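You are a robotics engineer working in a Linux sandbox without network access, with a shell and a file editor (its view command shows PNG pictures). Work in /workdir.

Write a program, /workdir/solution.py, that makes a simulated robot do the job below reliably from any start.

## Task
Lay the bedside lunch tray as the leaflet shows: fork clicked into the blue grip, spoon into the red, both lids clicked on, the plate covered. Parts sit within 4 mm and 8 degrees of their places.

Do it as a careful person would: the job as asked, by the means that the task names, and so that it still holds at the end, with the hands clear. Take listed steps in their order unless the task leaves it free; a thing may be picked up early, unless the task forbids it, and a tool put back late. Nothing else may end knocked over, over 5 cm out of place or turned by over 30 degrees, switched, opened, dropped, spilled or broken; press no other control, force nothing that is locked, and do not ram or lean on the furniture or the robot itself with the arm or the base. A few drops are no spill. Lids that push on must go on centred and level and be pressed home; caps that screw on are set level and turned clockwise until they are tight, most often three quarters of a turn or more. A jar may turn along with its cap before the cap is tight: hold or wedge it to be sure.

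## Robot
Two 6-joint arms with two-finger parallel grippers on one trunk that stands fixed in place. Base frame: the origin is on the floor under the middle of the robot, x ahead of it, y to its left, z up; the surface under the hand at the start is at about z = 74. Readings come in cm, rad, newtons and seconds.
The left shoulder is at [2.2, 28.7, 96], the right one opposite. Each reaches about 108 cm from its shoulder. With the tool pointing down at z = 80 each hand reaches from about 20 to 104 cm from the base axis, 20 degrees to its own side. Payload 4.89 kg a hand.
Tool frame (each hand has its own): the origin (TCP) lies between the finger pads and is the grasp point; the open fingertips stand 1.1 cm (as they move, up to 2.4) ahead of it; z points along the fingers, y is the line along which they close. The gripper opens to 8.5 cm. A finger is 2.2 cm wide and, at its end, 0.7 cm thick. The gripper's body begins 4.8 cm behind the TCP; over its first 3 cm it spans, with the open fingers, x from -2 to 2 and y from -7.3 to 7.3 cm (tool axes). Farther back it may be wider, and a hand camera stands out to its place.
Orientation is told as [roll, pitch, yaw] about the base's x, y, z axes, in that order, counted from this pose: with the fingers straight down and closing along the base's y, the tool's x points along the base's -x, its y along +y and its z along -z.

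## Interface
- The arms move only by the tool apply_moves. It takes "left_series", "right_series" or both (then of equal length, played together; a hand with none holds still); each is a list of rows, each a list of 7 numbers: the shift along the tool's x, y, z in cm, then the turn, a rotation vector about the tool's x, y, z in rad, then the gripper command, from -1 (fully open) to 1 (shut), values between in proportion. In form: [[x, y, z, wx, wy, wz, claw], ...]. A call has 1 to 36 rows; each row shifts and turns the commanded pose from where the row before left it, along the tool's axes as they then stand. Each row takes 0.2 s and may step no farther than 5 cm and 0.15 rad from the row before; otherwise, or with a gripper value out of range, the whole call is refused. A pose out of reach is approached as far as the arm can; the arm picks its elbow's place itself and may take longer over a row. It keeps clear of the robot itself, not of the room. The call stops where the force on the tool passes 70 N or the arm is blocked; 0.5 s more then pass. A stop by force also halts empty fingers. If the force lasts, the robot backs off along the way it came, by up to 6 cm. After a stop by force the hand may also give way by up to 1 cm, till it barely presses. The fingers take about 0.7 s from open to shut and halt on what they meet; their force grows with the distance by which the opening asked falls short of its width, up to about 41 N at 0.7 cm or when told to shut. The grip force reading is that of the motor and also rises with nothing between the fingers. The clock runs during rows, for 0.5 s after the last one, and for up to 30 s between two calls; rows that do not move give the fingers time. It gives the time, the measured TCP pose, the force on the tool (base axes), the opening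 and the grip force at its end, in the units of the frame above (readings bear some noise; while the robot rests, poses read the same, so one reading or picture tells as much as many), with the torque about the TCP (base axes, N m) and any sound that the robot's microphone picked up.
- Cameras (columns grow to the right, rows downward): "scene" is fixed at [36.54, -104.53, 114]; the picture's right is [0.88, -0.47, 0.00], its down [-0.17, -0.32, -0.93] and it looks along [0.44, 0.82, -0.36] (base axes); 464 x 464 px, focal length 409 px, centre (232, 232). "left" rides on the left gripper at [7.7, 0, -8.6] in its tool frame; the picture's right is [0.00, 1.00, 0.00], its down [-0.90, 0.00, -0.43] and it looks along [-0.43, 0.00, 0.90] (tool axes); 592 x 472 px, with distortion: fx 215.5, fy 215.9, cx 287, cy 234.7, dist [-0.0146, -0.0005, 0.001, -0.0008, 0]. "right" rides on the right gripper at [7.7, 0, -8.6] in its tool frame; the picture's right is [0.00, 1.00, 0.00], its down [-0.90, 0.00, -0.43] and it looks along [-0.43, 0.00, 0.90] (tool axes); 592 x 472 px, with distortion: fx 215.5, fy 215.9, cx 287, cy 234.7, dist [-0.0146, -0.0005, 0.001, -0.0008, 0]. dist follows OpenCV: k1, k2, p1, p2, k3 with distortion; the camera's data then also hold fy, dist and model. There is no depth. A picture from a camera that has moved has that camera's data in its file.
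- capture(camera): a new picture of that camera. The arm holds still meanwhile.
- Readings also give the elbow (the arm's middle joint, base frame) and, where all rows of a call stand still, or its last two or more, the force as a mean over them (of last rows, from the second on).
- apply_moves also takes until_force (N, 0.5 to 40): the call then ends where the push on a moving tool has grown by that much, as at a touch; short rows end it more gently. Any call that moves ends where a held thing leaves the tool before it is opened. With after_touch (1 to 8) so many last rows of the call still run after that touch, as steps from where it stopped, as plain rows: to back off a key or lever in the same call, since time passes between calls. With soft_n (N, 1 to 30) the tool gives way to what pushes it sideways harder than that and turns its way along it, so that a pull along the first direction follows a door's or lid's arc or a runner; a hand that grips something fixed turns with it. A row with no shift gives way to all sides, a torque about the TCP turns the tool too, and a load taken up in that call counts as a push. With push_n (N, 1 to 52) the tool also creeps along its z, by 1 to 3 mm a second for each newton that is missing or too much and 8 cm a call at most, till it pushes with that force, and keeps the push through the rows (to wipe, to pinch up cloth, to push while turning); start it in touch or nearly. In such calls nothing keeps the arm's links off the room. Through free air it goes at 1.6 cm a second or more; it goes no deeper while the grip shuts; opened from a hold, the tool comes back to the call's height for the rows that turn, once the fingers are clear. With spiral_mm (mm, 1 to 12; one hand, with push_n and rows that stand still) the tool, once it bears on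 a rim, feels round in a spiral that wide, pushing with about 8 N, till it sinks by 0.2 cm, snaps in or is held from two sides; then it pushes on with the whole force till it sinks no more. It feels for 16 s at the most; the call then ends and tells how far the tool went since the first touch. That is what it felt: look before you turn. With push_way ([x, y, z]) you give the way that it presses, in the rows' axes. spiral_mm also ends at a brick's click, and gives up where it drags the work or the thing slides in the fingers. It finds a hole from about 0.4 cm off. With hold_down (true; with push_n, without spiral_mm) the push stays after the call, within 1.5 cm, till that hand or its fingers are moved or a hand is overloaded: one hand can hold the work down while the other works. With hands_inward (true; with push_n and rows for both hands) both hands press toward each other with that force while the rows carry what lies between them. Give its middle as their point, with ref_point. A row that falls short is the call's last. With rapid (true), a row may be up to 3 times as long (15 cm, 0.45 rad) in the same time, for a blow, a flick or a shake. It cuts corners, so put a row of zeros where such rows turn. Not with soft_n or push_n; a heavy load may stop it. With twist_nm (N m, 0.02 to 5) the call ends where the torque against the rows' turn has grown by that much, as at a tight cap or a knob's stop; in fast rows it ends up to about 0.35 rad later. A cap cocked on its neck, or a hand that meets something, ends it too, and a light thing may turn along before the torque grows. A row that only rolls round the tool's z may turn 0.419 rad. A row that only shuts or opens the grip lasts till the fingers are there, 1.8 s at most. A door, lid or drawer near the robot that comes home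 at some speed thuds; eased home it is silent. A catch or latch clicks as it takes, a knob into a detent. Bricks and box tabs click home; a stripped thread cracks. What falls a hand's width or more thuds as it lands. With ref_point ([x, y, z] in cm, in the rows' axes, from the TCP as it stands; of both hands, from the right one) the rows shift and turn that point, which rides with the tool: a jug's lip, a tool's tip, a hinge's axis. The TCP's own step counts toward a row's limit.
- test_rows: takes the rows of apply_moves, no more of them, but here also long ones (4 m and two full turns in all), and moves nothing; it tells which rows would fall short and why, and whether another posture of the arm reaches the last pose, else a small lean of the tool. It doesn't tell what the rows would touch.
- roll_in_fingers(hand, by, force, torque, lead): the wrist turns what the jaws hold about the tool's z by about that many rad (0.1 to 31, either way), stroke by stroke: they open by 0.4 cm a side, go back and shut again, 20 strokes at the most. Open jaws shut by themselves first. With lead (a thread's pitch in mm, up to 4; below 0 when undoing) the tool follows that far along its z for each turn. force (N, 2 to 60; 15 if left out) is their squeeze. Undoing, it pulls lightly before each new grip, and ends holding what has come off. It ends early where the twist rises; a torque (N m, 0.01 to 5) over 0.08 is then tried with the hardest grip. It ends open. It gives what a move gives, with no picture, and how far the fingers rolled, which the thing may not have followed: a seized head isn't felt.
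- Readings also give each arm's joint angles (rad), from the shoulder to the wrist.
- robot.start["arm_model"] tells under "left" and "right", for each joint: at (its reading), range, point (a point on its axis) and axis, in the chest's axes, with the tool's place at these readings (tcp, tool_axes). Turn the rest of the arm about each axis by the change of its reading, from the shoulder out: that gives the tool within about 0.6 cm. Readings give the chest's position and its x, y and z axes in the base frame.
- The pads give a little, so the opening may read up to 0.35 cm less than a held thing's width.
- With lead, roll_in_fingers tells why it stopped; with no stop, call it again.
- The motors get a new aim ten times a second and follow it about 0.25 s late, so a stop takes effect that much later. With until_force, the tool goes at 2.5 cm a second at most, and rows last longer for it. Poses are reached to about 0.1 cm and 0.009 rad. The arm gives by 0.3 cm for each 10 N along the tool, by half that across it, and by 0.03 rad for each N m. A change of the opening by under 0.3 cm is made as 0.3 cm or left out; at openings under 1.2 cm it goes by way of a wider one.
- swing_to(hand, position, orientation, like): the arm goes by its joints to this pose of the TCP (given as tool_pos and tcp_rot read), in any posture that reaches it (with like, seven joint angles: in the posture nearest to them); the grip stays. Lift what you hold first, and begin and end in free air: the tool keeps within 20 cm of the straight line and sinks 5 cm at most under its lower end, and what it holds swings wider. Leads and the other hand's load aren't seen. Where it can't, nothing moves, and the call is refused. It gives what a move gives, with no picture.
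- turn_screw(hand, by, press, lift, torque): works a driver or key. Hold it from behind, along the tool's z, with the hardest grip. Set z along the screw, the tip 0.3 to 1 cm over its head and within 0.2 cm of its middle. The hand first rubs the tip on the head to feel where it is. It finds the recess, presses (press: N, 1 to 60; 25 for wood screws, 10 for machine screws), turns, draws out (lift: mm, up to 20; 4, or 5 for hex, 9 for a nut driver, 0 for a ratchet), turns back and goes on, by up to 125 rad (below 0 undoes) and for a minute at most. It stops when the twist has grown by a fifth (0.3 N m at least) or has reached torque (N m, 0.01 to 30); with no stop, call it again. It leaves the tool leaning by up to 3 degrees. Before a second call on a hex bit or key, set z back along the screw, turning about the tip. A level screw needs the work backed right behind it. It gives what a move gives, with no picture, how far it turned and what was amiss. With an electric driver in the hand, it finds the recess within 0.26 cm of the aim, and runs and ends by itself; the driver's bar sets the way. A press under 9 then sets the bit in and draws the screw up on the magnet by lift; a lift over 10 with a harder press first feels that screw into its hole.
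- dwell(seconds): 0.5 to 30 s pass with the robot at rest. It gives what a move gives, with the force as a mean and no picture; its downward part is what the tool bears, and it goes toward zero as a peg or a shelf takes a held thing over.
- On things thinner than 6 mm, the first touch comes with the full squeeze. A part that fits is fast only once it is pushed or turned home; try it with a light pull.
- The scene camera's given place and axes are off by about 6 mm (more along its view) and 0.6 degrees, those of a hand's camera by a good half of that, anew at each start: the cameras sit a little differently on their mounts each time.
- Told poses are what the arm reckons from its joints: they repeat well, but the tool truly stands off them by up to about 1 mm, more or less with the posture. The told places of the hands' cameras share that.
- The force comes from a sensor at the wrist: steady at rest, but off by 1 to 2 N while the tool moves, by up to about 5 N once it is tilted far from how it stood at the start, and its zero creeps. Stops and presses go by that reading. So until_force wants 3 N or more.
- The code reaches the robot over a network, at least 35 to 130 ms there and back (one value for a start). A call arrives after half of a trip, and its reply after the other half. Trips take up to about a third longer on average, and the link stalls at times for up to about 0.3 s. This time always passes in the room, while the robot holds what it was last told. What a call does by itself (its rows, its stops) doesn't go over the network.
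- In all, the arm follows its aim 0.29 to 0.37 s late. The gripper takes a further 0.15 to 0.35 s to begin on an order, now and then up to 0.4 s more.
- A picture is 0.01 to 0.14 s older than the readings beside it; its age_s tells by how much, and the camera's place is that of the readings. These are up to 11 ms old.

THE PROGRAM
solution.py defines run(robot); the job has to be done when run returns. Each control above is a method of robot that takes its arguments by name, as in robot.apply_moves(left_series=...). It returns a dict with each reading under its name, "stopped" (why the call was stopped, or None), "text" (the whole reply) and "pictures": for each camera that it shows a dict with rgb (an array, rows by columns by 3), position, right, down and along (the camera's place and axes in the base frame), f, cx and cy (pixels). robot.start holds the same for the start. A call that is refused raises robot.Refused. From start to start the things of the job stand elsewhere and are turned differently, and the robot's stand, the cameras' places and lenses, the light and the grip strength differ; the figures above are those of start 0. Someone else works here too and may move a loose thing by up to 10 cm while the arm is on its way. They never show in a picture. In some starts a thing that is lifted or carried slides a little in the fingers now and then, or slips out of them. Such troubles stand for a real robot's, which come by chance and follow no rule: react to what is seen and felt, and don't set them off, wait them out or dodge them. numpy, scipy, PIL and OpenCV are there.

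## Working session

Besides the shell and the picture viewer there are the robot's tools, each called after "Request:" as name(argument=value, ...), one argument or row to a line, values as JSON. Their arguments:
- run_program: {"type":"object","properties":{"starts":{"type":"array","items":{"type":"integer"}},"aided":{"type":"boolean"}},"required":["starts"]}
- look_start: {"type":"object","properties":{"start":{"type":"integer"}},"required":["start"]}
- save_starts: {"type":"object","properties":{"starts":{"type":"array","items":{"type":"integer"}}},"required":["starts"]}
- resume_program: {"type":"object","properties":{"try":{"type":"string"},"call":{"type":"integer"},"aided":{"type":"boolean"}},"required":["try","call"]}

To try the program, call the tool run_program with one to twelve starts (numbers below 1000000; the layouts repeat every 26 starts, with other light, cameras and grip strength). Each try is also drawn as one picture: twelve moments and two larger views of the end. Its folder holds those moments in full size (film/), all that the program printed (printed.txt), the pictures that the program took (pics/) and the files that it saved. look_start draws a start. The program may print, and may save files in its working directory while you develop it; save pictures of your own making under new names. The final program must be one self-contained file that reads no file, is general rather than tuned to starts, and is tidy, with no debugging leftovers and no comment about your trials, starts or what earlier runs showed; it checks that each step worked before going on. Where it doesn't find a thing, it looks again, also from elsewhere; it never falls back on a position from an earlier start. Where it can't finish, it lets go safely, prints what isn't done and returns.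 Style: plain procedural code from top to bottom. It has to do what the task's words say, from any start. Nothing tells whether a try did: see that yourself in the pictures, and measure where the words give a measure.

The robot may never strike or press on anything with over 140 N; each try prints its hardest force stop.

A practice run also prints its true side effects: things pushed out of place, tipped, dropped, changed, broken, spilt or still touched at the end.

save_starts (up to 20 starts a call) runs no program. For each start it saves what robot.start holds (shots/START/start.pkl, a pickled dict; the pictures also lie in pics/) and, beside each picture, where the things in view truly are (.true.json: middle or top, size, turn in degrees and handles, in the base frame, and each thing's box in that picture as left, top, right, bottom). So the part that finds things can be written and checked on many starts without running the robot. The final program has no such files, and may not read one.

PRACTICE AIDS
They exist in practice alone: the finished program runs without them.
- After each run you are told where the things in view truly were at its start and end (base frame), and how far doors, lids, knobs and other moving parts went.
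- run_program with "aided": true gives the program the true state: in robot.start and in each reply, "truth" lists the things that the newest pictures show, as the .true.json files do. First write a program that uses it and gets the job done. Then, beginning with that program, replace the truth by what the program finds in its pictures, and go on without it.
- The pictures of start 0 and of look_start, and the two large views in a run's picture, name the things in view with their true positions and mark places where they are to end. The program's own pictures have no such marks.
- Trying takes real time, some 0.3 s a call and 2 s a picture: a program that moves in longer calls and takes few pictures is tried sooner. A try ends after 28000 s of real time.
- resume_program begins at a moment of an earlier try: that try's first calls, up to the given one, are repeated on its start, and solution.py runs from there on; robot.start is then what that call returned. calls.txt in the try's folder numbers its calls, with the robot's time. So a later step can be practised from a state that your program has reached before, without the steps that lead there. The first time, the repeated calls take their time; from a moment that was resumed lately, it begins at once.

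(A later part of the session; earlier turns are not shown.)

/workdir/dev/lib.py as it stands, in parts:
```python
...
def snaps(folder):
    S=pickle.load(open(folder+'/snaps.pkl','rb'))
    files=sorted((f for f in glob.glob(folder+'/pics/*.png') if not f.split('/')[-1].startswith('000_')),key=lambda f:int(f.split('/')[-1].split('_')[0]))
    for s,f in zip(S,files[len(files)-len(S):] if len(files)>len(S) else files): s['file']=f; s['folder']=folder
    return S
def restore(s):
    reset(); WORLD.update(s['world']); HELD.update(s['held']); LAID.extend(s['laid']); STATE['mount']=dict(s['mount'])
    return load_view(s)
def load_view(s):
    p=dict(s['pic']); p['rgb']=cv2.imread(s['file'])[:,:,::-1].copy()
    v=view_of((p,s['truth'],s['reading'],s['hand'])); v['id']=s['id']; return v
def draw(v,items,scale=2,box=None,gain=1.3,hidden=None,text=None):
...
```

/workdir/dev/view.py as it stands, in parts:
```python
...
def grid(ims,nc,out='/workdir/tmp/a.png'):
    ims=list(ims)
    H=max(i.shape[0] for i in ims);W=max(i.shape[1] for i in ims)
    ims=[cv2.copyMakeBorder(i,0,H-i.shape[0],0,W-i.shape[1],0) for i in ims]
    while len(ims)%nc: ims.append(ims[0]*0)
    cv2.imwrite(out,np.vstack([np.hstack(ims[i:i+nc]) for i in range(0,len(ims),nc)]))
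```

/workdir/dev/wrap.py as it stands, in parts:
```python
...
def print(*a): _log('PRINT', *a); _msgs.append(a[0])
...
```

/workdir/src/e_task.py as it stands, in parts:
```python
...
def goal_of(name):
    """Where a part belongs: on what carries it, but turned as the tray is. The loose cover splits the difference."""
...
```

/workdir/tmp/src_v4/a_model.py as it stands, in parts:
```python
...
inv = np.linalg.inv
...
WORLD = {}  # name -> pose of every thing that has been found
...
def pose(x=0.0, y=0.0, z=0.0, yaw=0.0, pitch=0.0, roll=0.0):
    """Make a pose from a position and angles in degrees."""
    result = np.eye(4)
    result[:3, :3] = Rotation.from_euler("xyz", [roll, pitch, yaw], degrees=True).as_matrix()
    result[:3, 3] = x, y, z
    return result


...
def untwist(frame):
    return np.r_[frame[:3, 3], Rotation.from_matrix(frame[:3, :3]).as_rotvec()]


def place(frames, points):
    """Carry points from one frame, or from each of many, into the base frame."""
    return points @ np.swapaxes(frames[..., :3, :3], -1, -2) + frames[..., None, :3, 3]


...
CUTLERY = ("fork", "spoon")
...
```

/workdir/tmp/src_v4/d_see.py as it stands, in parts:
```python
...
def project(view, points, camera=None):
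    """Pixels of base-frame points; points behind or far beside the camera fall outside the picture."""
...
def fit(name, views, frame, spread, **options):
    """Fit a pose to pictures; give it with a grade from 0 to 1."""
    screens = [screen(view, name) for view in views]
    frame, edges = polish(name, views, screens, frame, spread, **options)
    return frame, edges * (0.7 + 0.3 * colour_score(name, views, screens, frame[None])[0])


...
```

View /workdir/tmp/a.png

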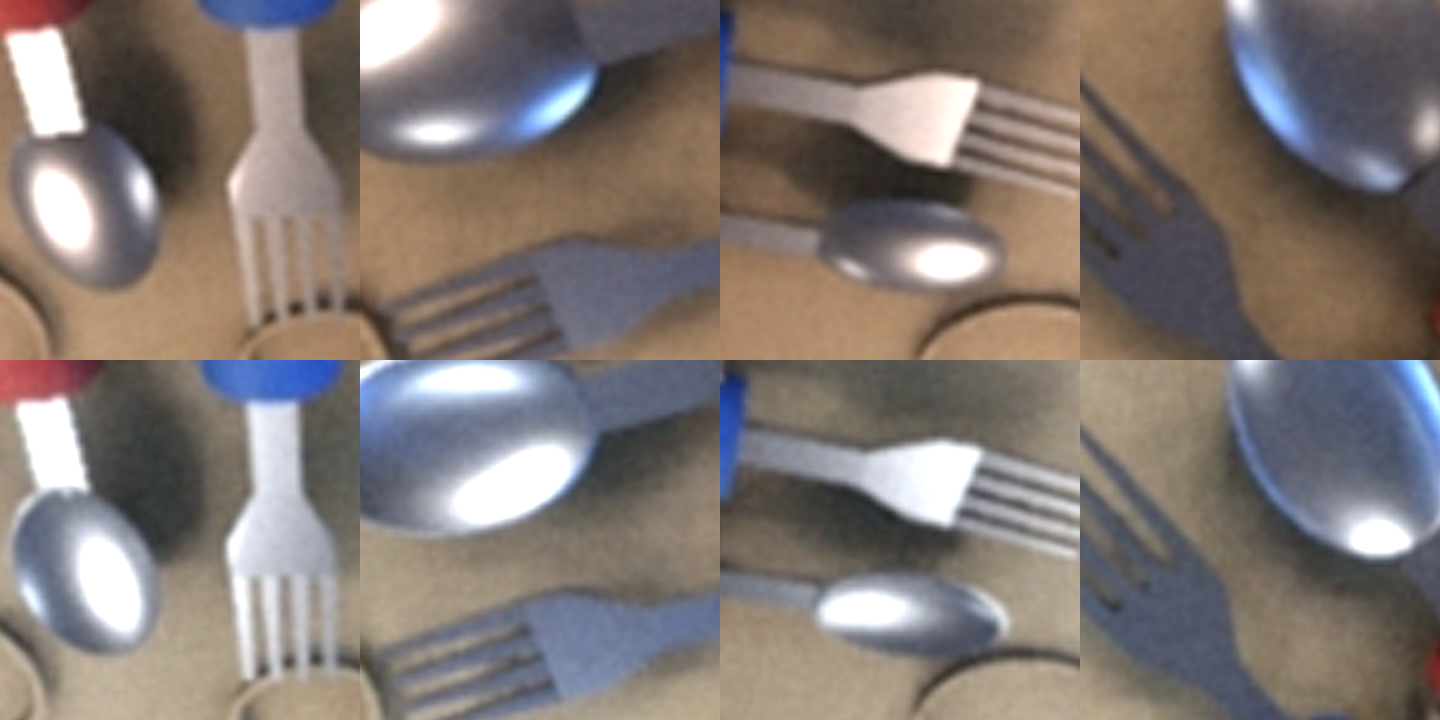

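```bash
cd /workdir; cp -r src tmp/src_v5; grep -E "= search.*ERR (fork|spoon)" runs/02*/log.txt | sed -E 's/runs\/([^/]*)\/log.txt:.*ERR/\1/' | awk '!s[$1$2]++' | cut -c1-100; cd dev; cat > t_flip.py <<'E'
from lib import *
for d in sorted(sum((glob.glob('../runs/'+a) for a in sys.argv[1:]),[])):
    S=[s for s in snaps(d) if 'inspect' in s['tag'] and 'spoon' in s['laid'] and 'fork' in s['laid']][:4]
    if not S: continue
    restore(S[-1]); V=[load_view(s) for s in S]; out=[]
    for n in CUTLERY:
        for roll in (0,180):
            f0=goal_of(n)@pose(z=.12)@pose(pitch=roll)@pose(z=-.12)
            f,g=fit(n,V,f0,(0.1,0.2,0.05,0.01,0.1,0.02))
            e=untwist(inv(f0)@f); out.append('%s%d %.2f (dz %.2f roll %.0f)'%(n[0],roll,g,e[2],np.degrees(e[4])))
    print(d[8:],' '.join(out))
E
python t_flip.py '023_*' '024_*'
```

```text
021_start0 fork [11.94  1.48  0.15] tilt 91/87 yaw -178/72.0 12s
021_start0 spoon [ 4.7  10.6   1.09] tilt 85/90 yaw -110/-91.0 10s
021_start10 fork [11.88 13.36  0.79] tilt 88/89 yaw 8/-87.0 11s
021_start2 fork [-2.16  4.31  0.88] tilt 90/88 yaw 3/178.0 9s
021_start2 spoon [-0.05  0.24  0.11] tilt 90/90 yaw -179/1.0 9s
021_start3 fork [-0.01  0.1  -0.02] tilt 90/90 yaw 164/-16.0 12s
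021_start3 spoon [-0.03  0.13  0.03] tilt 90/90 yaw 164/-16.0 10s
021_start6 spoon [0.14 0.1  0.12] tilt 90/90 yaw 161/-18.0 11s
021_start6 fork [0.02 0.   0.02] tilt 90/90 yaw -98/82.0 
023_start121 spoon [-0.23 -0.01  0.11] tilt 95/94 yaw -89/90.0 6s
023_start123 spoon [0.1  0.08 0.17] tilt 98/98 yaw 167/-13.0 7s
024_start125 fork [-0.03  0.11  0.05] tilt 90/90 yaw -114/66.0 9s
024_start126 fork [-0.05  0.07  0.01] tilt 90/87 yaw -91/89.0 8s
024_start126 spoon [-0.    0.03  0.01] tilt 90/89 yaw -90/90.0 8s
024_start127 fork [-0.11  0.12  0.04] tilt 90/90 yaw -140/40.0 25s
024_start127 spoon [-0.12  0.01 -0.38] tilt 94/91 yaw -161/-160.0 26s
024_start128 spoon [-0.    0.05 -0.21] tilt 93/90 yaw -114/-114.0 7s
024_start129 fork [-0.03  0.21 -0.04] tilt 83/83 yaw -151/29.0 26s
024_start129 spoon [-0.05  0.2   0.09] tilt 90/90 yaw -173/7.0 7s
023_start112 f0 0.74 (dz -0.01 roll 0) f180 0.67 (dz -0.11 roll 1) s0 0.72 (dz -0.04 roll -3) s180 0.70 (dz -0.12 roll -3)
023_start113 f0 0.75 (dz 0.02 roll 1) f180 0.65 (dz -0.13 roll 1) s0 0.71 (dz 0.04 roll 2) s180 0.69 (dz -0.20 roll 2)
023_start115 f0 0.69 (dz 0.02 roll 0) f180 0.63 (dz -0.12 roll -1) s0 0.68 (dz 0.01 roll 1) s180 0.66 (dz -0.17 roll 1)
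023_start116 f0 0.75 (dz -0.00 roll -2) f180 0.70 (dz -0.11 roll -2) s0 0.75 (dz 0.02 roll -1) s180 0.72 (dz -0.17 roll 0)
023_start117 f0 0.68 (dz 0.01 roll -2) f180 0.61 (dz -0.12 roll -3) s0 0.69 (dz -0.01 roll -1) s180 0.68 (dz -0.16 roll -0)
023_start121 f0 0.60 (dz -0.02 roll -2) f180 0.55 (dz -0.09 roll -2) s0 0.62 (dz -0.03 roll -1) s180 0.61 (dz -0.13 roll -2)
023_start123 f0 0.63 (dz 0.01 roll -1) f180 0.57 (dz -0.11 roll 0) s0 0.65 (dz 0.00 roll 2) s180 0.61 (dz -0.16 roll 1)
023_start124 f0 0.73 (dz 0.02 roll -2) f180 0.64 (dz -0.10 roll -1) s0 0.73 (dz 0.02 roll -7) s180 0.72 (dz -0.18 roll -7)
024_start125 f0 0.71 (dz 0.01 roll 1) f180 0.63 (dz -0.12 roll 2) s0 0.68 (dz 0.01 roll 1) s180 0.66 (dz -0.17 roll 1)
024_start128 f0 0.71 (dz 0.06 roll -1) f180 0.61 (dz -0.15 roll -1) s0 0.55 (dz -0.12 roll -6) s180 0.60 (dz 0.01 roll -2)
024_start131 f0 0.73 (dz 0.01 roll 6) f180 0.65 (dz -0.11 roll 7) s0 0.75 (dz 0.00 roll 3) s180 0.73 (dz -0.16 roll 2)
024_start132 f0 0.70 (dz 0.01 roll -2) f180 0.65 (dz -0.12 roll -1) s0 0.71 (dz 0.03 roll 2) s180 0.68 (dz -0.19 roll 1)
```

```bash
cd /workdir/dev; sed -i 's/(0.1,0.2,0.05,0.01,0.1,0.02)/(0.1,0.2,0,0,0.1,0.02)/' t_flip.py; python t_flip.py '023_*' '024_*' | sed -E 's/dz -?0.00 //g'
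```

```text
023_start112 f0 0.73 (roll -0) f180 0.62 (roll 1) s0 0.70 (roll -3) s180 0.60 (roll -1)
023_start113 f0 0.75 (roll 1) f180 0.58 (roll 0) s0 0.70 (roll 2) s180 0.52 (roll 10)
023_start115 f0 0.69 (roll 0) f180 0.58 (roll -0) s0 0.68 (roll 2) s180 0.46 (roll 1)
023_start116 f0 0.74 (roll -2) f180 0.65 (roll -2) s0 0.74 (roll -1) s180 0.56 (roll 7)
023_start117 f0 0.67 (roll -2) f180 0.54 (roll -0) s0 0.69 (roll -0) s180 0.55 (roll 6)
023_start121 f0 0.58 (roll -2) f180 0.51 (roll -1) s0 0.60 (roll 0) s180 0.48 (roll -4)
023_start123 f0 0.62 (roll -1) f180 0.51 (roll 1) s0 0.65 (roll 2) s180 0.45 (roll -0)
023_start124 f0 0.73 (roll -2) f180 0.60 (roll 1) s0 0.72 (roll -7) s180 0.50 (roll -3)
024_start125 f0 0.70 (roll 0) f180 0.58 (roll 0) s0 0.67 (roll 2) s180 0.51 (roll 10)
024_start128 f0 0.69 (roll -0) f180 0.53 (roll -2) s0 0.52 (roll -11) s180 0.59 (roll -2)
024_start131 f0 0.73 (roll 6) f180 0.63 (roll 4) s0 0.74 (roll 3) s180 0.53 (roll 5)
024_start132 f0 0.70 (roll -2) f180 0.56 (roll 2) s0 0.69 (roll 1) s180 0.49 (roll 5)
```

```bash
cd /workdir/dev; cat > t_roll.py <<'E'
from lib import *
for d in sorted(sum((glob.glob('../runs/'+a) for a in sys.argv[1:]),[])):
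    A=[s for s in snaps(d) if 'inspect' in s['tag'] and 'spoon' in s['laid'] and 'fork' in s['laid']]
    out={n:[] for n in CUTLERY}
    for k in range(0,min(len(A)-3,16),4):
        S=A[k:k+4]; restore(S[-1]); V=[load_view(s) for s in S]
        for n in CUTLERY:
            f0=goal_of(n); f,g=fit(n,V,f0,(0.1,0.2,0.05,0.01,0.15,0.02))
            e=untwist(inv(f0)@f); out[n].append('%.0f(%.2f)'%(np.degrees(e[4]),g))
    print(d[8:],out)
E
python t_roll.py '023_*' '024_start125' '024_start13[12]'
```

```text
023_start112 {'fork': ['0(0.74)', '0(0.78)', '0(0.78)'], 'spoon': ['-3(0.72)', '-5(0.75)', '-5(0.75)']}
023_start113 {'fork': ['1(0.75)', '1(0.75)', '1(0.78)', '1(0.76)'], 'spoon': ['2(0.71)', '2(0.69)', '1(0.71)', '0(0.74)']}
023_start115 {'fork': ['0(0.69)', '-0(0.74)', '-0(0.73)'], 'spoon': ['2(0.68)', '-1(0.70)', '-0(0.73)']}
023_start116 {'fork': ['-2(0.75)', '-2(0.78)', '-2(0.79)'], 'spoon': ['-1(0.75)', '-1(0.77)', '-0(0.77)']}
023_start117 {'fork': ['-2(0.68)', '-3(0.70)', '-3(0.73)', '-4(0.72)'], 'spoon': ['-1(0.69)', '-1(0.70)', '-3(0.74)', '-3(0.74)']}
023_start121 {'fork': ['-2(0.60)', '-2(0.61)', '-2(0.63)', '-3(0.64)'], 'spoon': ['-1(0.62)', '-2(0.62)', '-4(0.65)', '-5(0.68)']}
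023_start123 {'fork': ['-1(0.63)', '-2(0.67)', '-5(0.55)', '3(0.63)'], 'spoon': ['2(0.65)', '-3(0.66)', '-3(0.67)', '-1(0.73)']}
023_start124 {'fork': ['-2(0.73)', '-2(0.78)', '-2(0.78)'], 'spoon': ['-7(0.73)', '-9(0.75)', '-9(0.77)']}
024_start125 {'fork': ['1(0.71)', '1(0.73)', '1(0.73)', '1(0.74)'], 'spoon': ['2(0.68)', '1(0.68)', '1(0.67)', '-1(0.72)']}
024_start131 {'fork': ['6(0.73)', '6(0.73)', '6(0.73)', '6(0.75)'], 'spoon': ['3(0.75)', '3(0.72)', '3(0.73)', '2(0.75)']}
024_start132 {'fork': ['-2(0.70)', '0(0.00)', '4(0.56)', '-2(0.71)'], 'spoon': ['2(0.70)', '-3(0.28)', '2(0.67)', '2(0.70)']}
```

```bash
cd /workdir/dev; awk '/> lay \(spoon/{p=1} /> inspect/{if(p)exit} p' ../runs/023_start124/log.txt | grep -vE "= (find|fit)" | cut -c1-140 | tail -62; python - <<'E'
from lib import *
ims=[]
for d,n in (('023_start124','spoon'),('023_start116','spoon'),('024_start131','fork')):
    A=snaps('../runs/'+d); S=[s for s in A if 'lay:'+n in s['tag']][-4:]+[s for s in A if 'inspect' in s['tag'] and 'spoon' in s['laid']][2:3]
    for s in S:
        v=restore(s); sc=2; box=300
        im=draw(v,[],sc,gain=1.1); f=WORLD[n] if 'insert' not in s['tag'].split('/')[0] else goal_of(n); c=(place(f,np.array([[0,0.,0]])))
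        p=np.clip(project(v,c)[0]*sc,box//2,[im.shape[1]-box//2,im.shape[0]-box//2]).astype(int); im=im[p[1]-box//2:p[1]+box//2,p[0]-box//2:p[0]+box//2].copy(); cv2.putText(im,d[9:]+' '+s['tag'][:26],(4,14),0,.45,(0,255,255)); ims.append(im)
grid(ims,5)
E
```

```text
 281.8    > take (spoon, f)
 281.8      = plan (spoon) -> (right, <-0.00 -0.00 1.95|-90 0 180>, 0.00, <73.03 -1.98 76.48|-90 0 0>)  
 281.8      .131 r 12  [ 72.26 -16.04 103.07] F [ 0.   0.3 -0.1] w 3.04 g 0.0   
 285.5      photo 132 right look_at:
 285.5      .133 r 19  [ 66.49 -30.23  84.84] F [0.5 0.4 0.6] w 3.04 g 0.0   
 290.5      photo 134 right take:spoon
 290.5      = recheck (spoon) -> 0.11 ERR spoon [ 0.27  0.19 -0.05] tilt 90/90 yaw 150/-30.0 
 290.5      .135 r 2  [ 66.56 -30.36  83.32] F [-0.3  0.4  0.5] w 3.04 g 0.1   
 292.0      .136 r 2  [ 66.6  -30.24  83.35] F [-0.2  0.2  0. ] w 3.04 g 0.1   
 293.2      .137 r 2  [ 66.63 -30.33  83.34] F [-0.1  0.4  0.1] w 3.04 g 0.1   
 294.4      photo 138 right take:spoon
 294.4      = recheck (spoon) -> 0.11 ERR spoon [ 0.19  0.14 -0.05] tilt 90/90 yaw 150/-30.0 
 294.4      .139 r 10 until=4 [ 66.49 -30.37  77.37] F [ 0.5 -0.1 -0.1] w 3.04 g 0.1   
 298.0      .140 r 2  [ 66.49 -30.36  77.37] F [0.1 0.2 0. ] w 1.0 g 38.5   
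 299.8    = take  -> (right, <73.03 -1.98 76.48|-90 0 0>)  
 299.8    .141 r 4  [ 66.47 -30.37  79.86] F [-0.2  0.  -0.3] w 1.0 g 38.6   
 301.3      photo 142 right recheck_load:
 301.3    = recheck_load (right) -> v142 ERR spoon [ 0.09  0.11 -0.06] tilt 90/90 yaw 150/-30.0 
 301.3    > thread (right, spoon)
 301.3      .143 r 23  [79.46 -2.1  79.65] F [ 0.3  0.1 -0.3] w 1.0 g 38.6   
 307.0      > hold_tray (left, ([[73.27 -2.36 75.18]
 [73.08 -2.56 76.05]
 [73.27 -2.36 76.9, [[73.27 -3.36 75.18]
 [73.07 -3.56 76.05]
 [73.27 -3.36 76.9, [[73.57 -2.16 79.33]
 [73.38 -2.36 80.2 ]
 [73.57 -2.16 81.0, [[73.57 -3.56 79.33]
 [73.37 -3.76 80.2 ]
 [73.57 -3.56 81.0 ..))
 307.0        .144 l 15  [78.18 14.51 85.28] F [-0.9 -0.3  0.2] w 0.0 g 30.3   
 311.0        .145 l 5  [78.73 13.49 77.95] F [-0.3 -0.8  0.1] w 0.0 g 30.3   
 312.8        .146 l 8 until=4 [78.72 13.48 77.33] F [-0.1 -0.3  0.7] w 0.0 g 30.5  the force on the tool changed by as much as w 
 314.6        .147 l 5 push_=30 hold_=True [78.72 13.48 77.32] F [-9.5  2.6 29.7] w 0.0 g 28.6   
 316.4        photo 148 right recheck_load:
 316.4      = recheck_load (right) -> v148 ERR spoon [-0.13  0.08 -0.01] tilt 89/90 yaw -90/90.0 
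 316.4      = recheck (red grip) -> 0.12 ERR red grip [0.14 0.1  0.  ] tilt 90/90 yaw -90/-90.0 
 316.4      .149 r 2  [78.82 -1.96 78.39] F [0.2 0.2 0. ] w 1.0 g 39.0   
 318.9      .150 r 2  [78.82 -1.96 78.39] F [-0.2  0.2 -0.4] w 1.0 g 38.5   
 320.0      .151 r 2  [78.75 -1.96 78.46] F [-0.5  0.  -0.2] w 1.0 g 38.4   
 321.1      .152 r 17 until=4 [73.68 -1.99 78.47] F [ 1.   2.  -1.5] w 1.0 g 38.6   
 325.3    > push_till_click (right, [-1.  0. -0.], 28)
 325.3      .153 r 1  [73.52 -2.01 78.44] F [ 1.1  2.6 -0.7] w 1.0 g 39.2   
 326.3      .154 r 1  [73.45 -1.98 78.47] F [ 0.6  1.7 -1. ] w 1.0 g 39.0   
 327.3      .155 r 1  [73.3  -1.99 78.52] F [ 0.8  1.9 -0.8] w 1.0 g 38.8   
 328.3      .156 r 1  [73.16 -1.99 78.45] F [ 1.1  2.9 -1.1] w 1.0 g 39.8   
 329.3      .157 r 1  [73.09 -1.99 78.49] F [ 1.1  1.7 -0.6] w 1.0 g 38.6   
 330.2      .158 r 1  [72.96 -1.99 78.43] F [ 1.   2.1 -1. ] w 1.0 g 39.1   
 331.2      .159 r 1  [72.82 -1.99 78.45] F [ 0.8  1.9 -1.1] w 1.0 g 38.6   
 332.1      .160 r 1  [72.69 -1.99 78.5 ] F [ 1.3  2.2 -1.3] w 1.0 g 39.1   
 333.1      .161 r 1  [72.65 -1.99 78.5 ] F [ 3.8  2.7 -0.5] w 1.0 g 38.8   
 334.1      .162 r 1  [72.65 -1.99 78.5 ] F [ 4.4  2.9 -0.7] w 1.0 g 38.8   
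 335.1      .163 r 1  [72.63 -1.99 78.49] F [ 7.2  2.  -0.8] w 1.0 g 38.5   
 336.1      .164 r 1  [72.52 -1.98 78.51] F [11.3  5.4 -1.8] w 1.0 g 39.2 snap  
 337.0      .165 r 1  [72.53 -1.97 78.48] F [ 5.2  2.8 -1.2] w 1.0 g 38.5   
 338.1    = push_till_click  -> True  
 338.1    .166 r 2  [72.48 -1.96 78.49] F [ 0.1 -0.1  0.2] w 1.84 g 0.1   
 340.1    .167 r 5  [72.45 -2.03 82.27] F [ 0.   0.3 -0.1] w 1.84 g 0.0   
 341.8    .168 r 2  [72.36 -2.02 82.22] F [0.  0.4 0.1] w 3.04 g 0.0   
 343.4    .169 r 3  [72.43 -2.04 86.02] F [-0.2  0.  -0.2] w 3.04 g 0.1   
 344.8    .170 l 6  [78.16 14.51 85.11] F [-0.3 -1.5 -0.6] w 0.0 g 30.5   
 346.8    photo 171 right insert:spoon
 346.8    = recheck (red grip) -> 0.43 ERR red grip [0.15 0.03 0.  ] tilt 90/90 yaw -90/-90.0 
```

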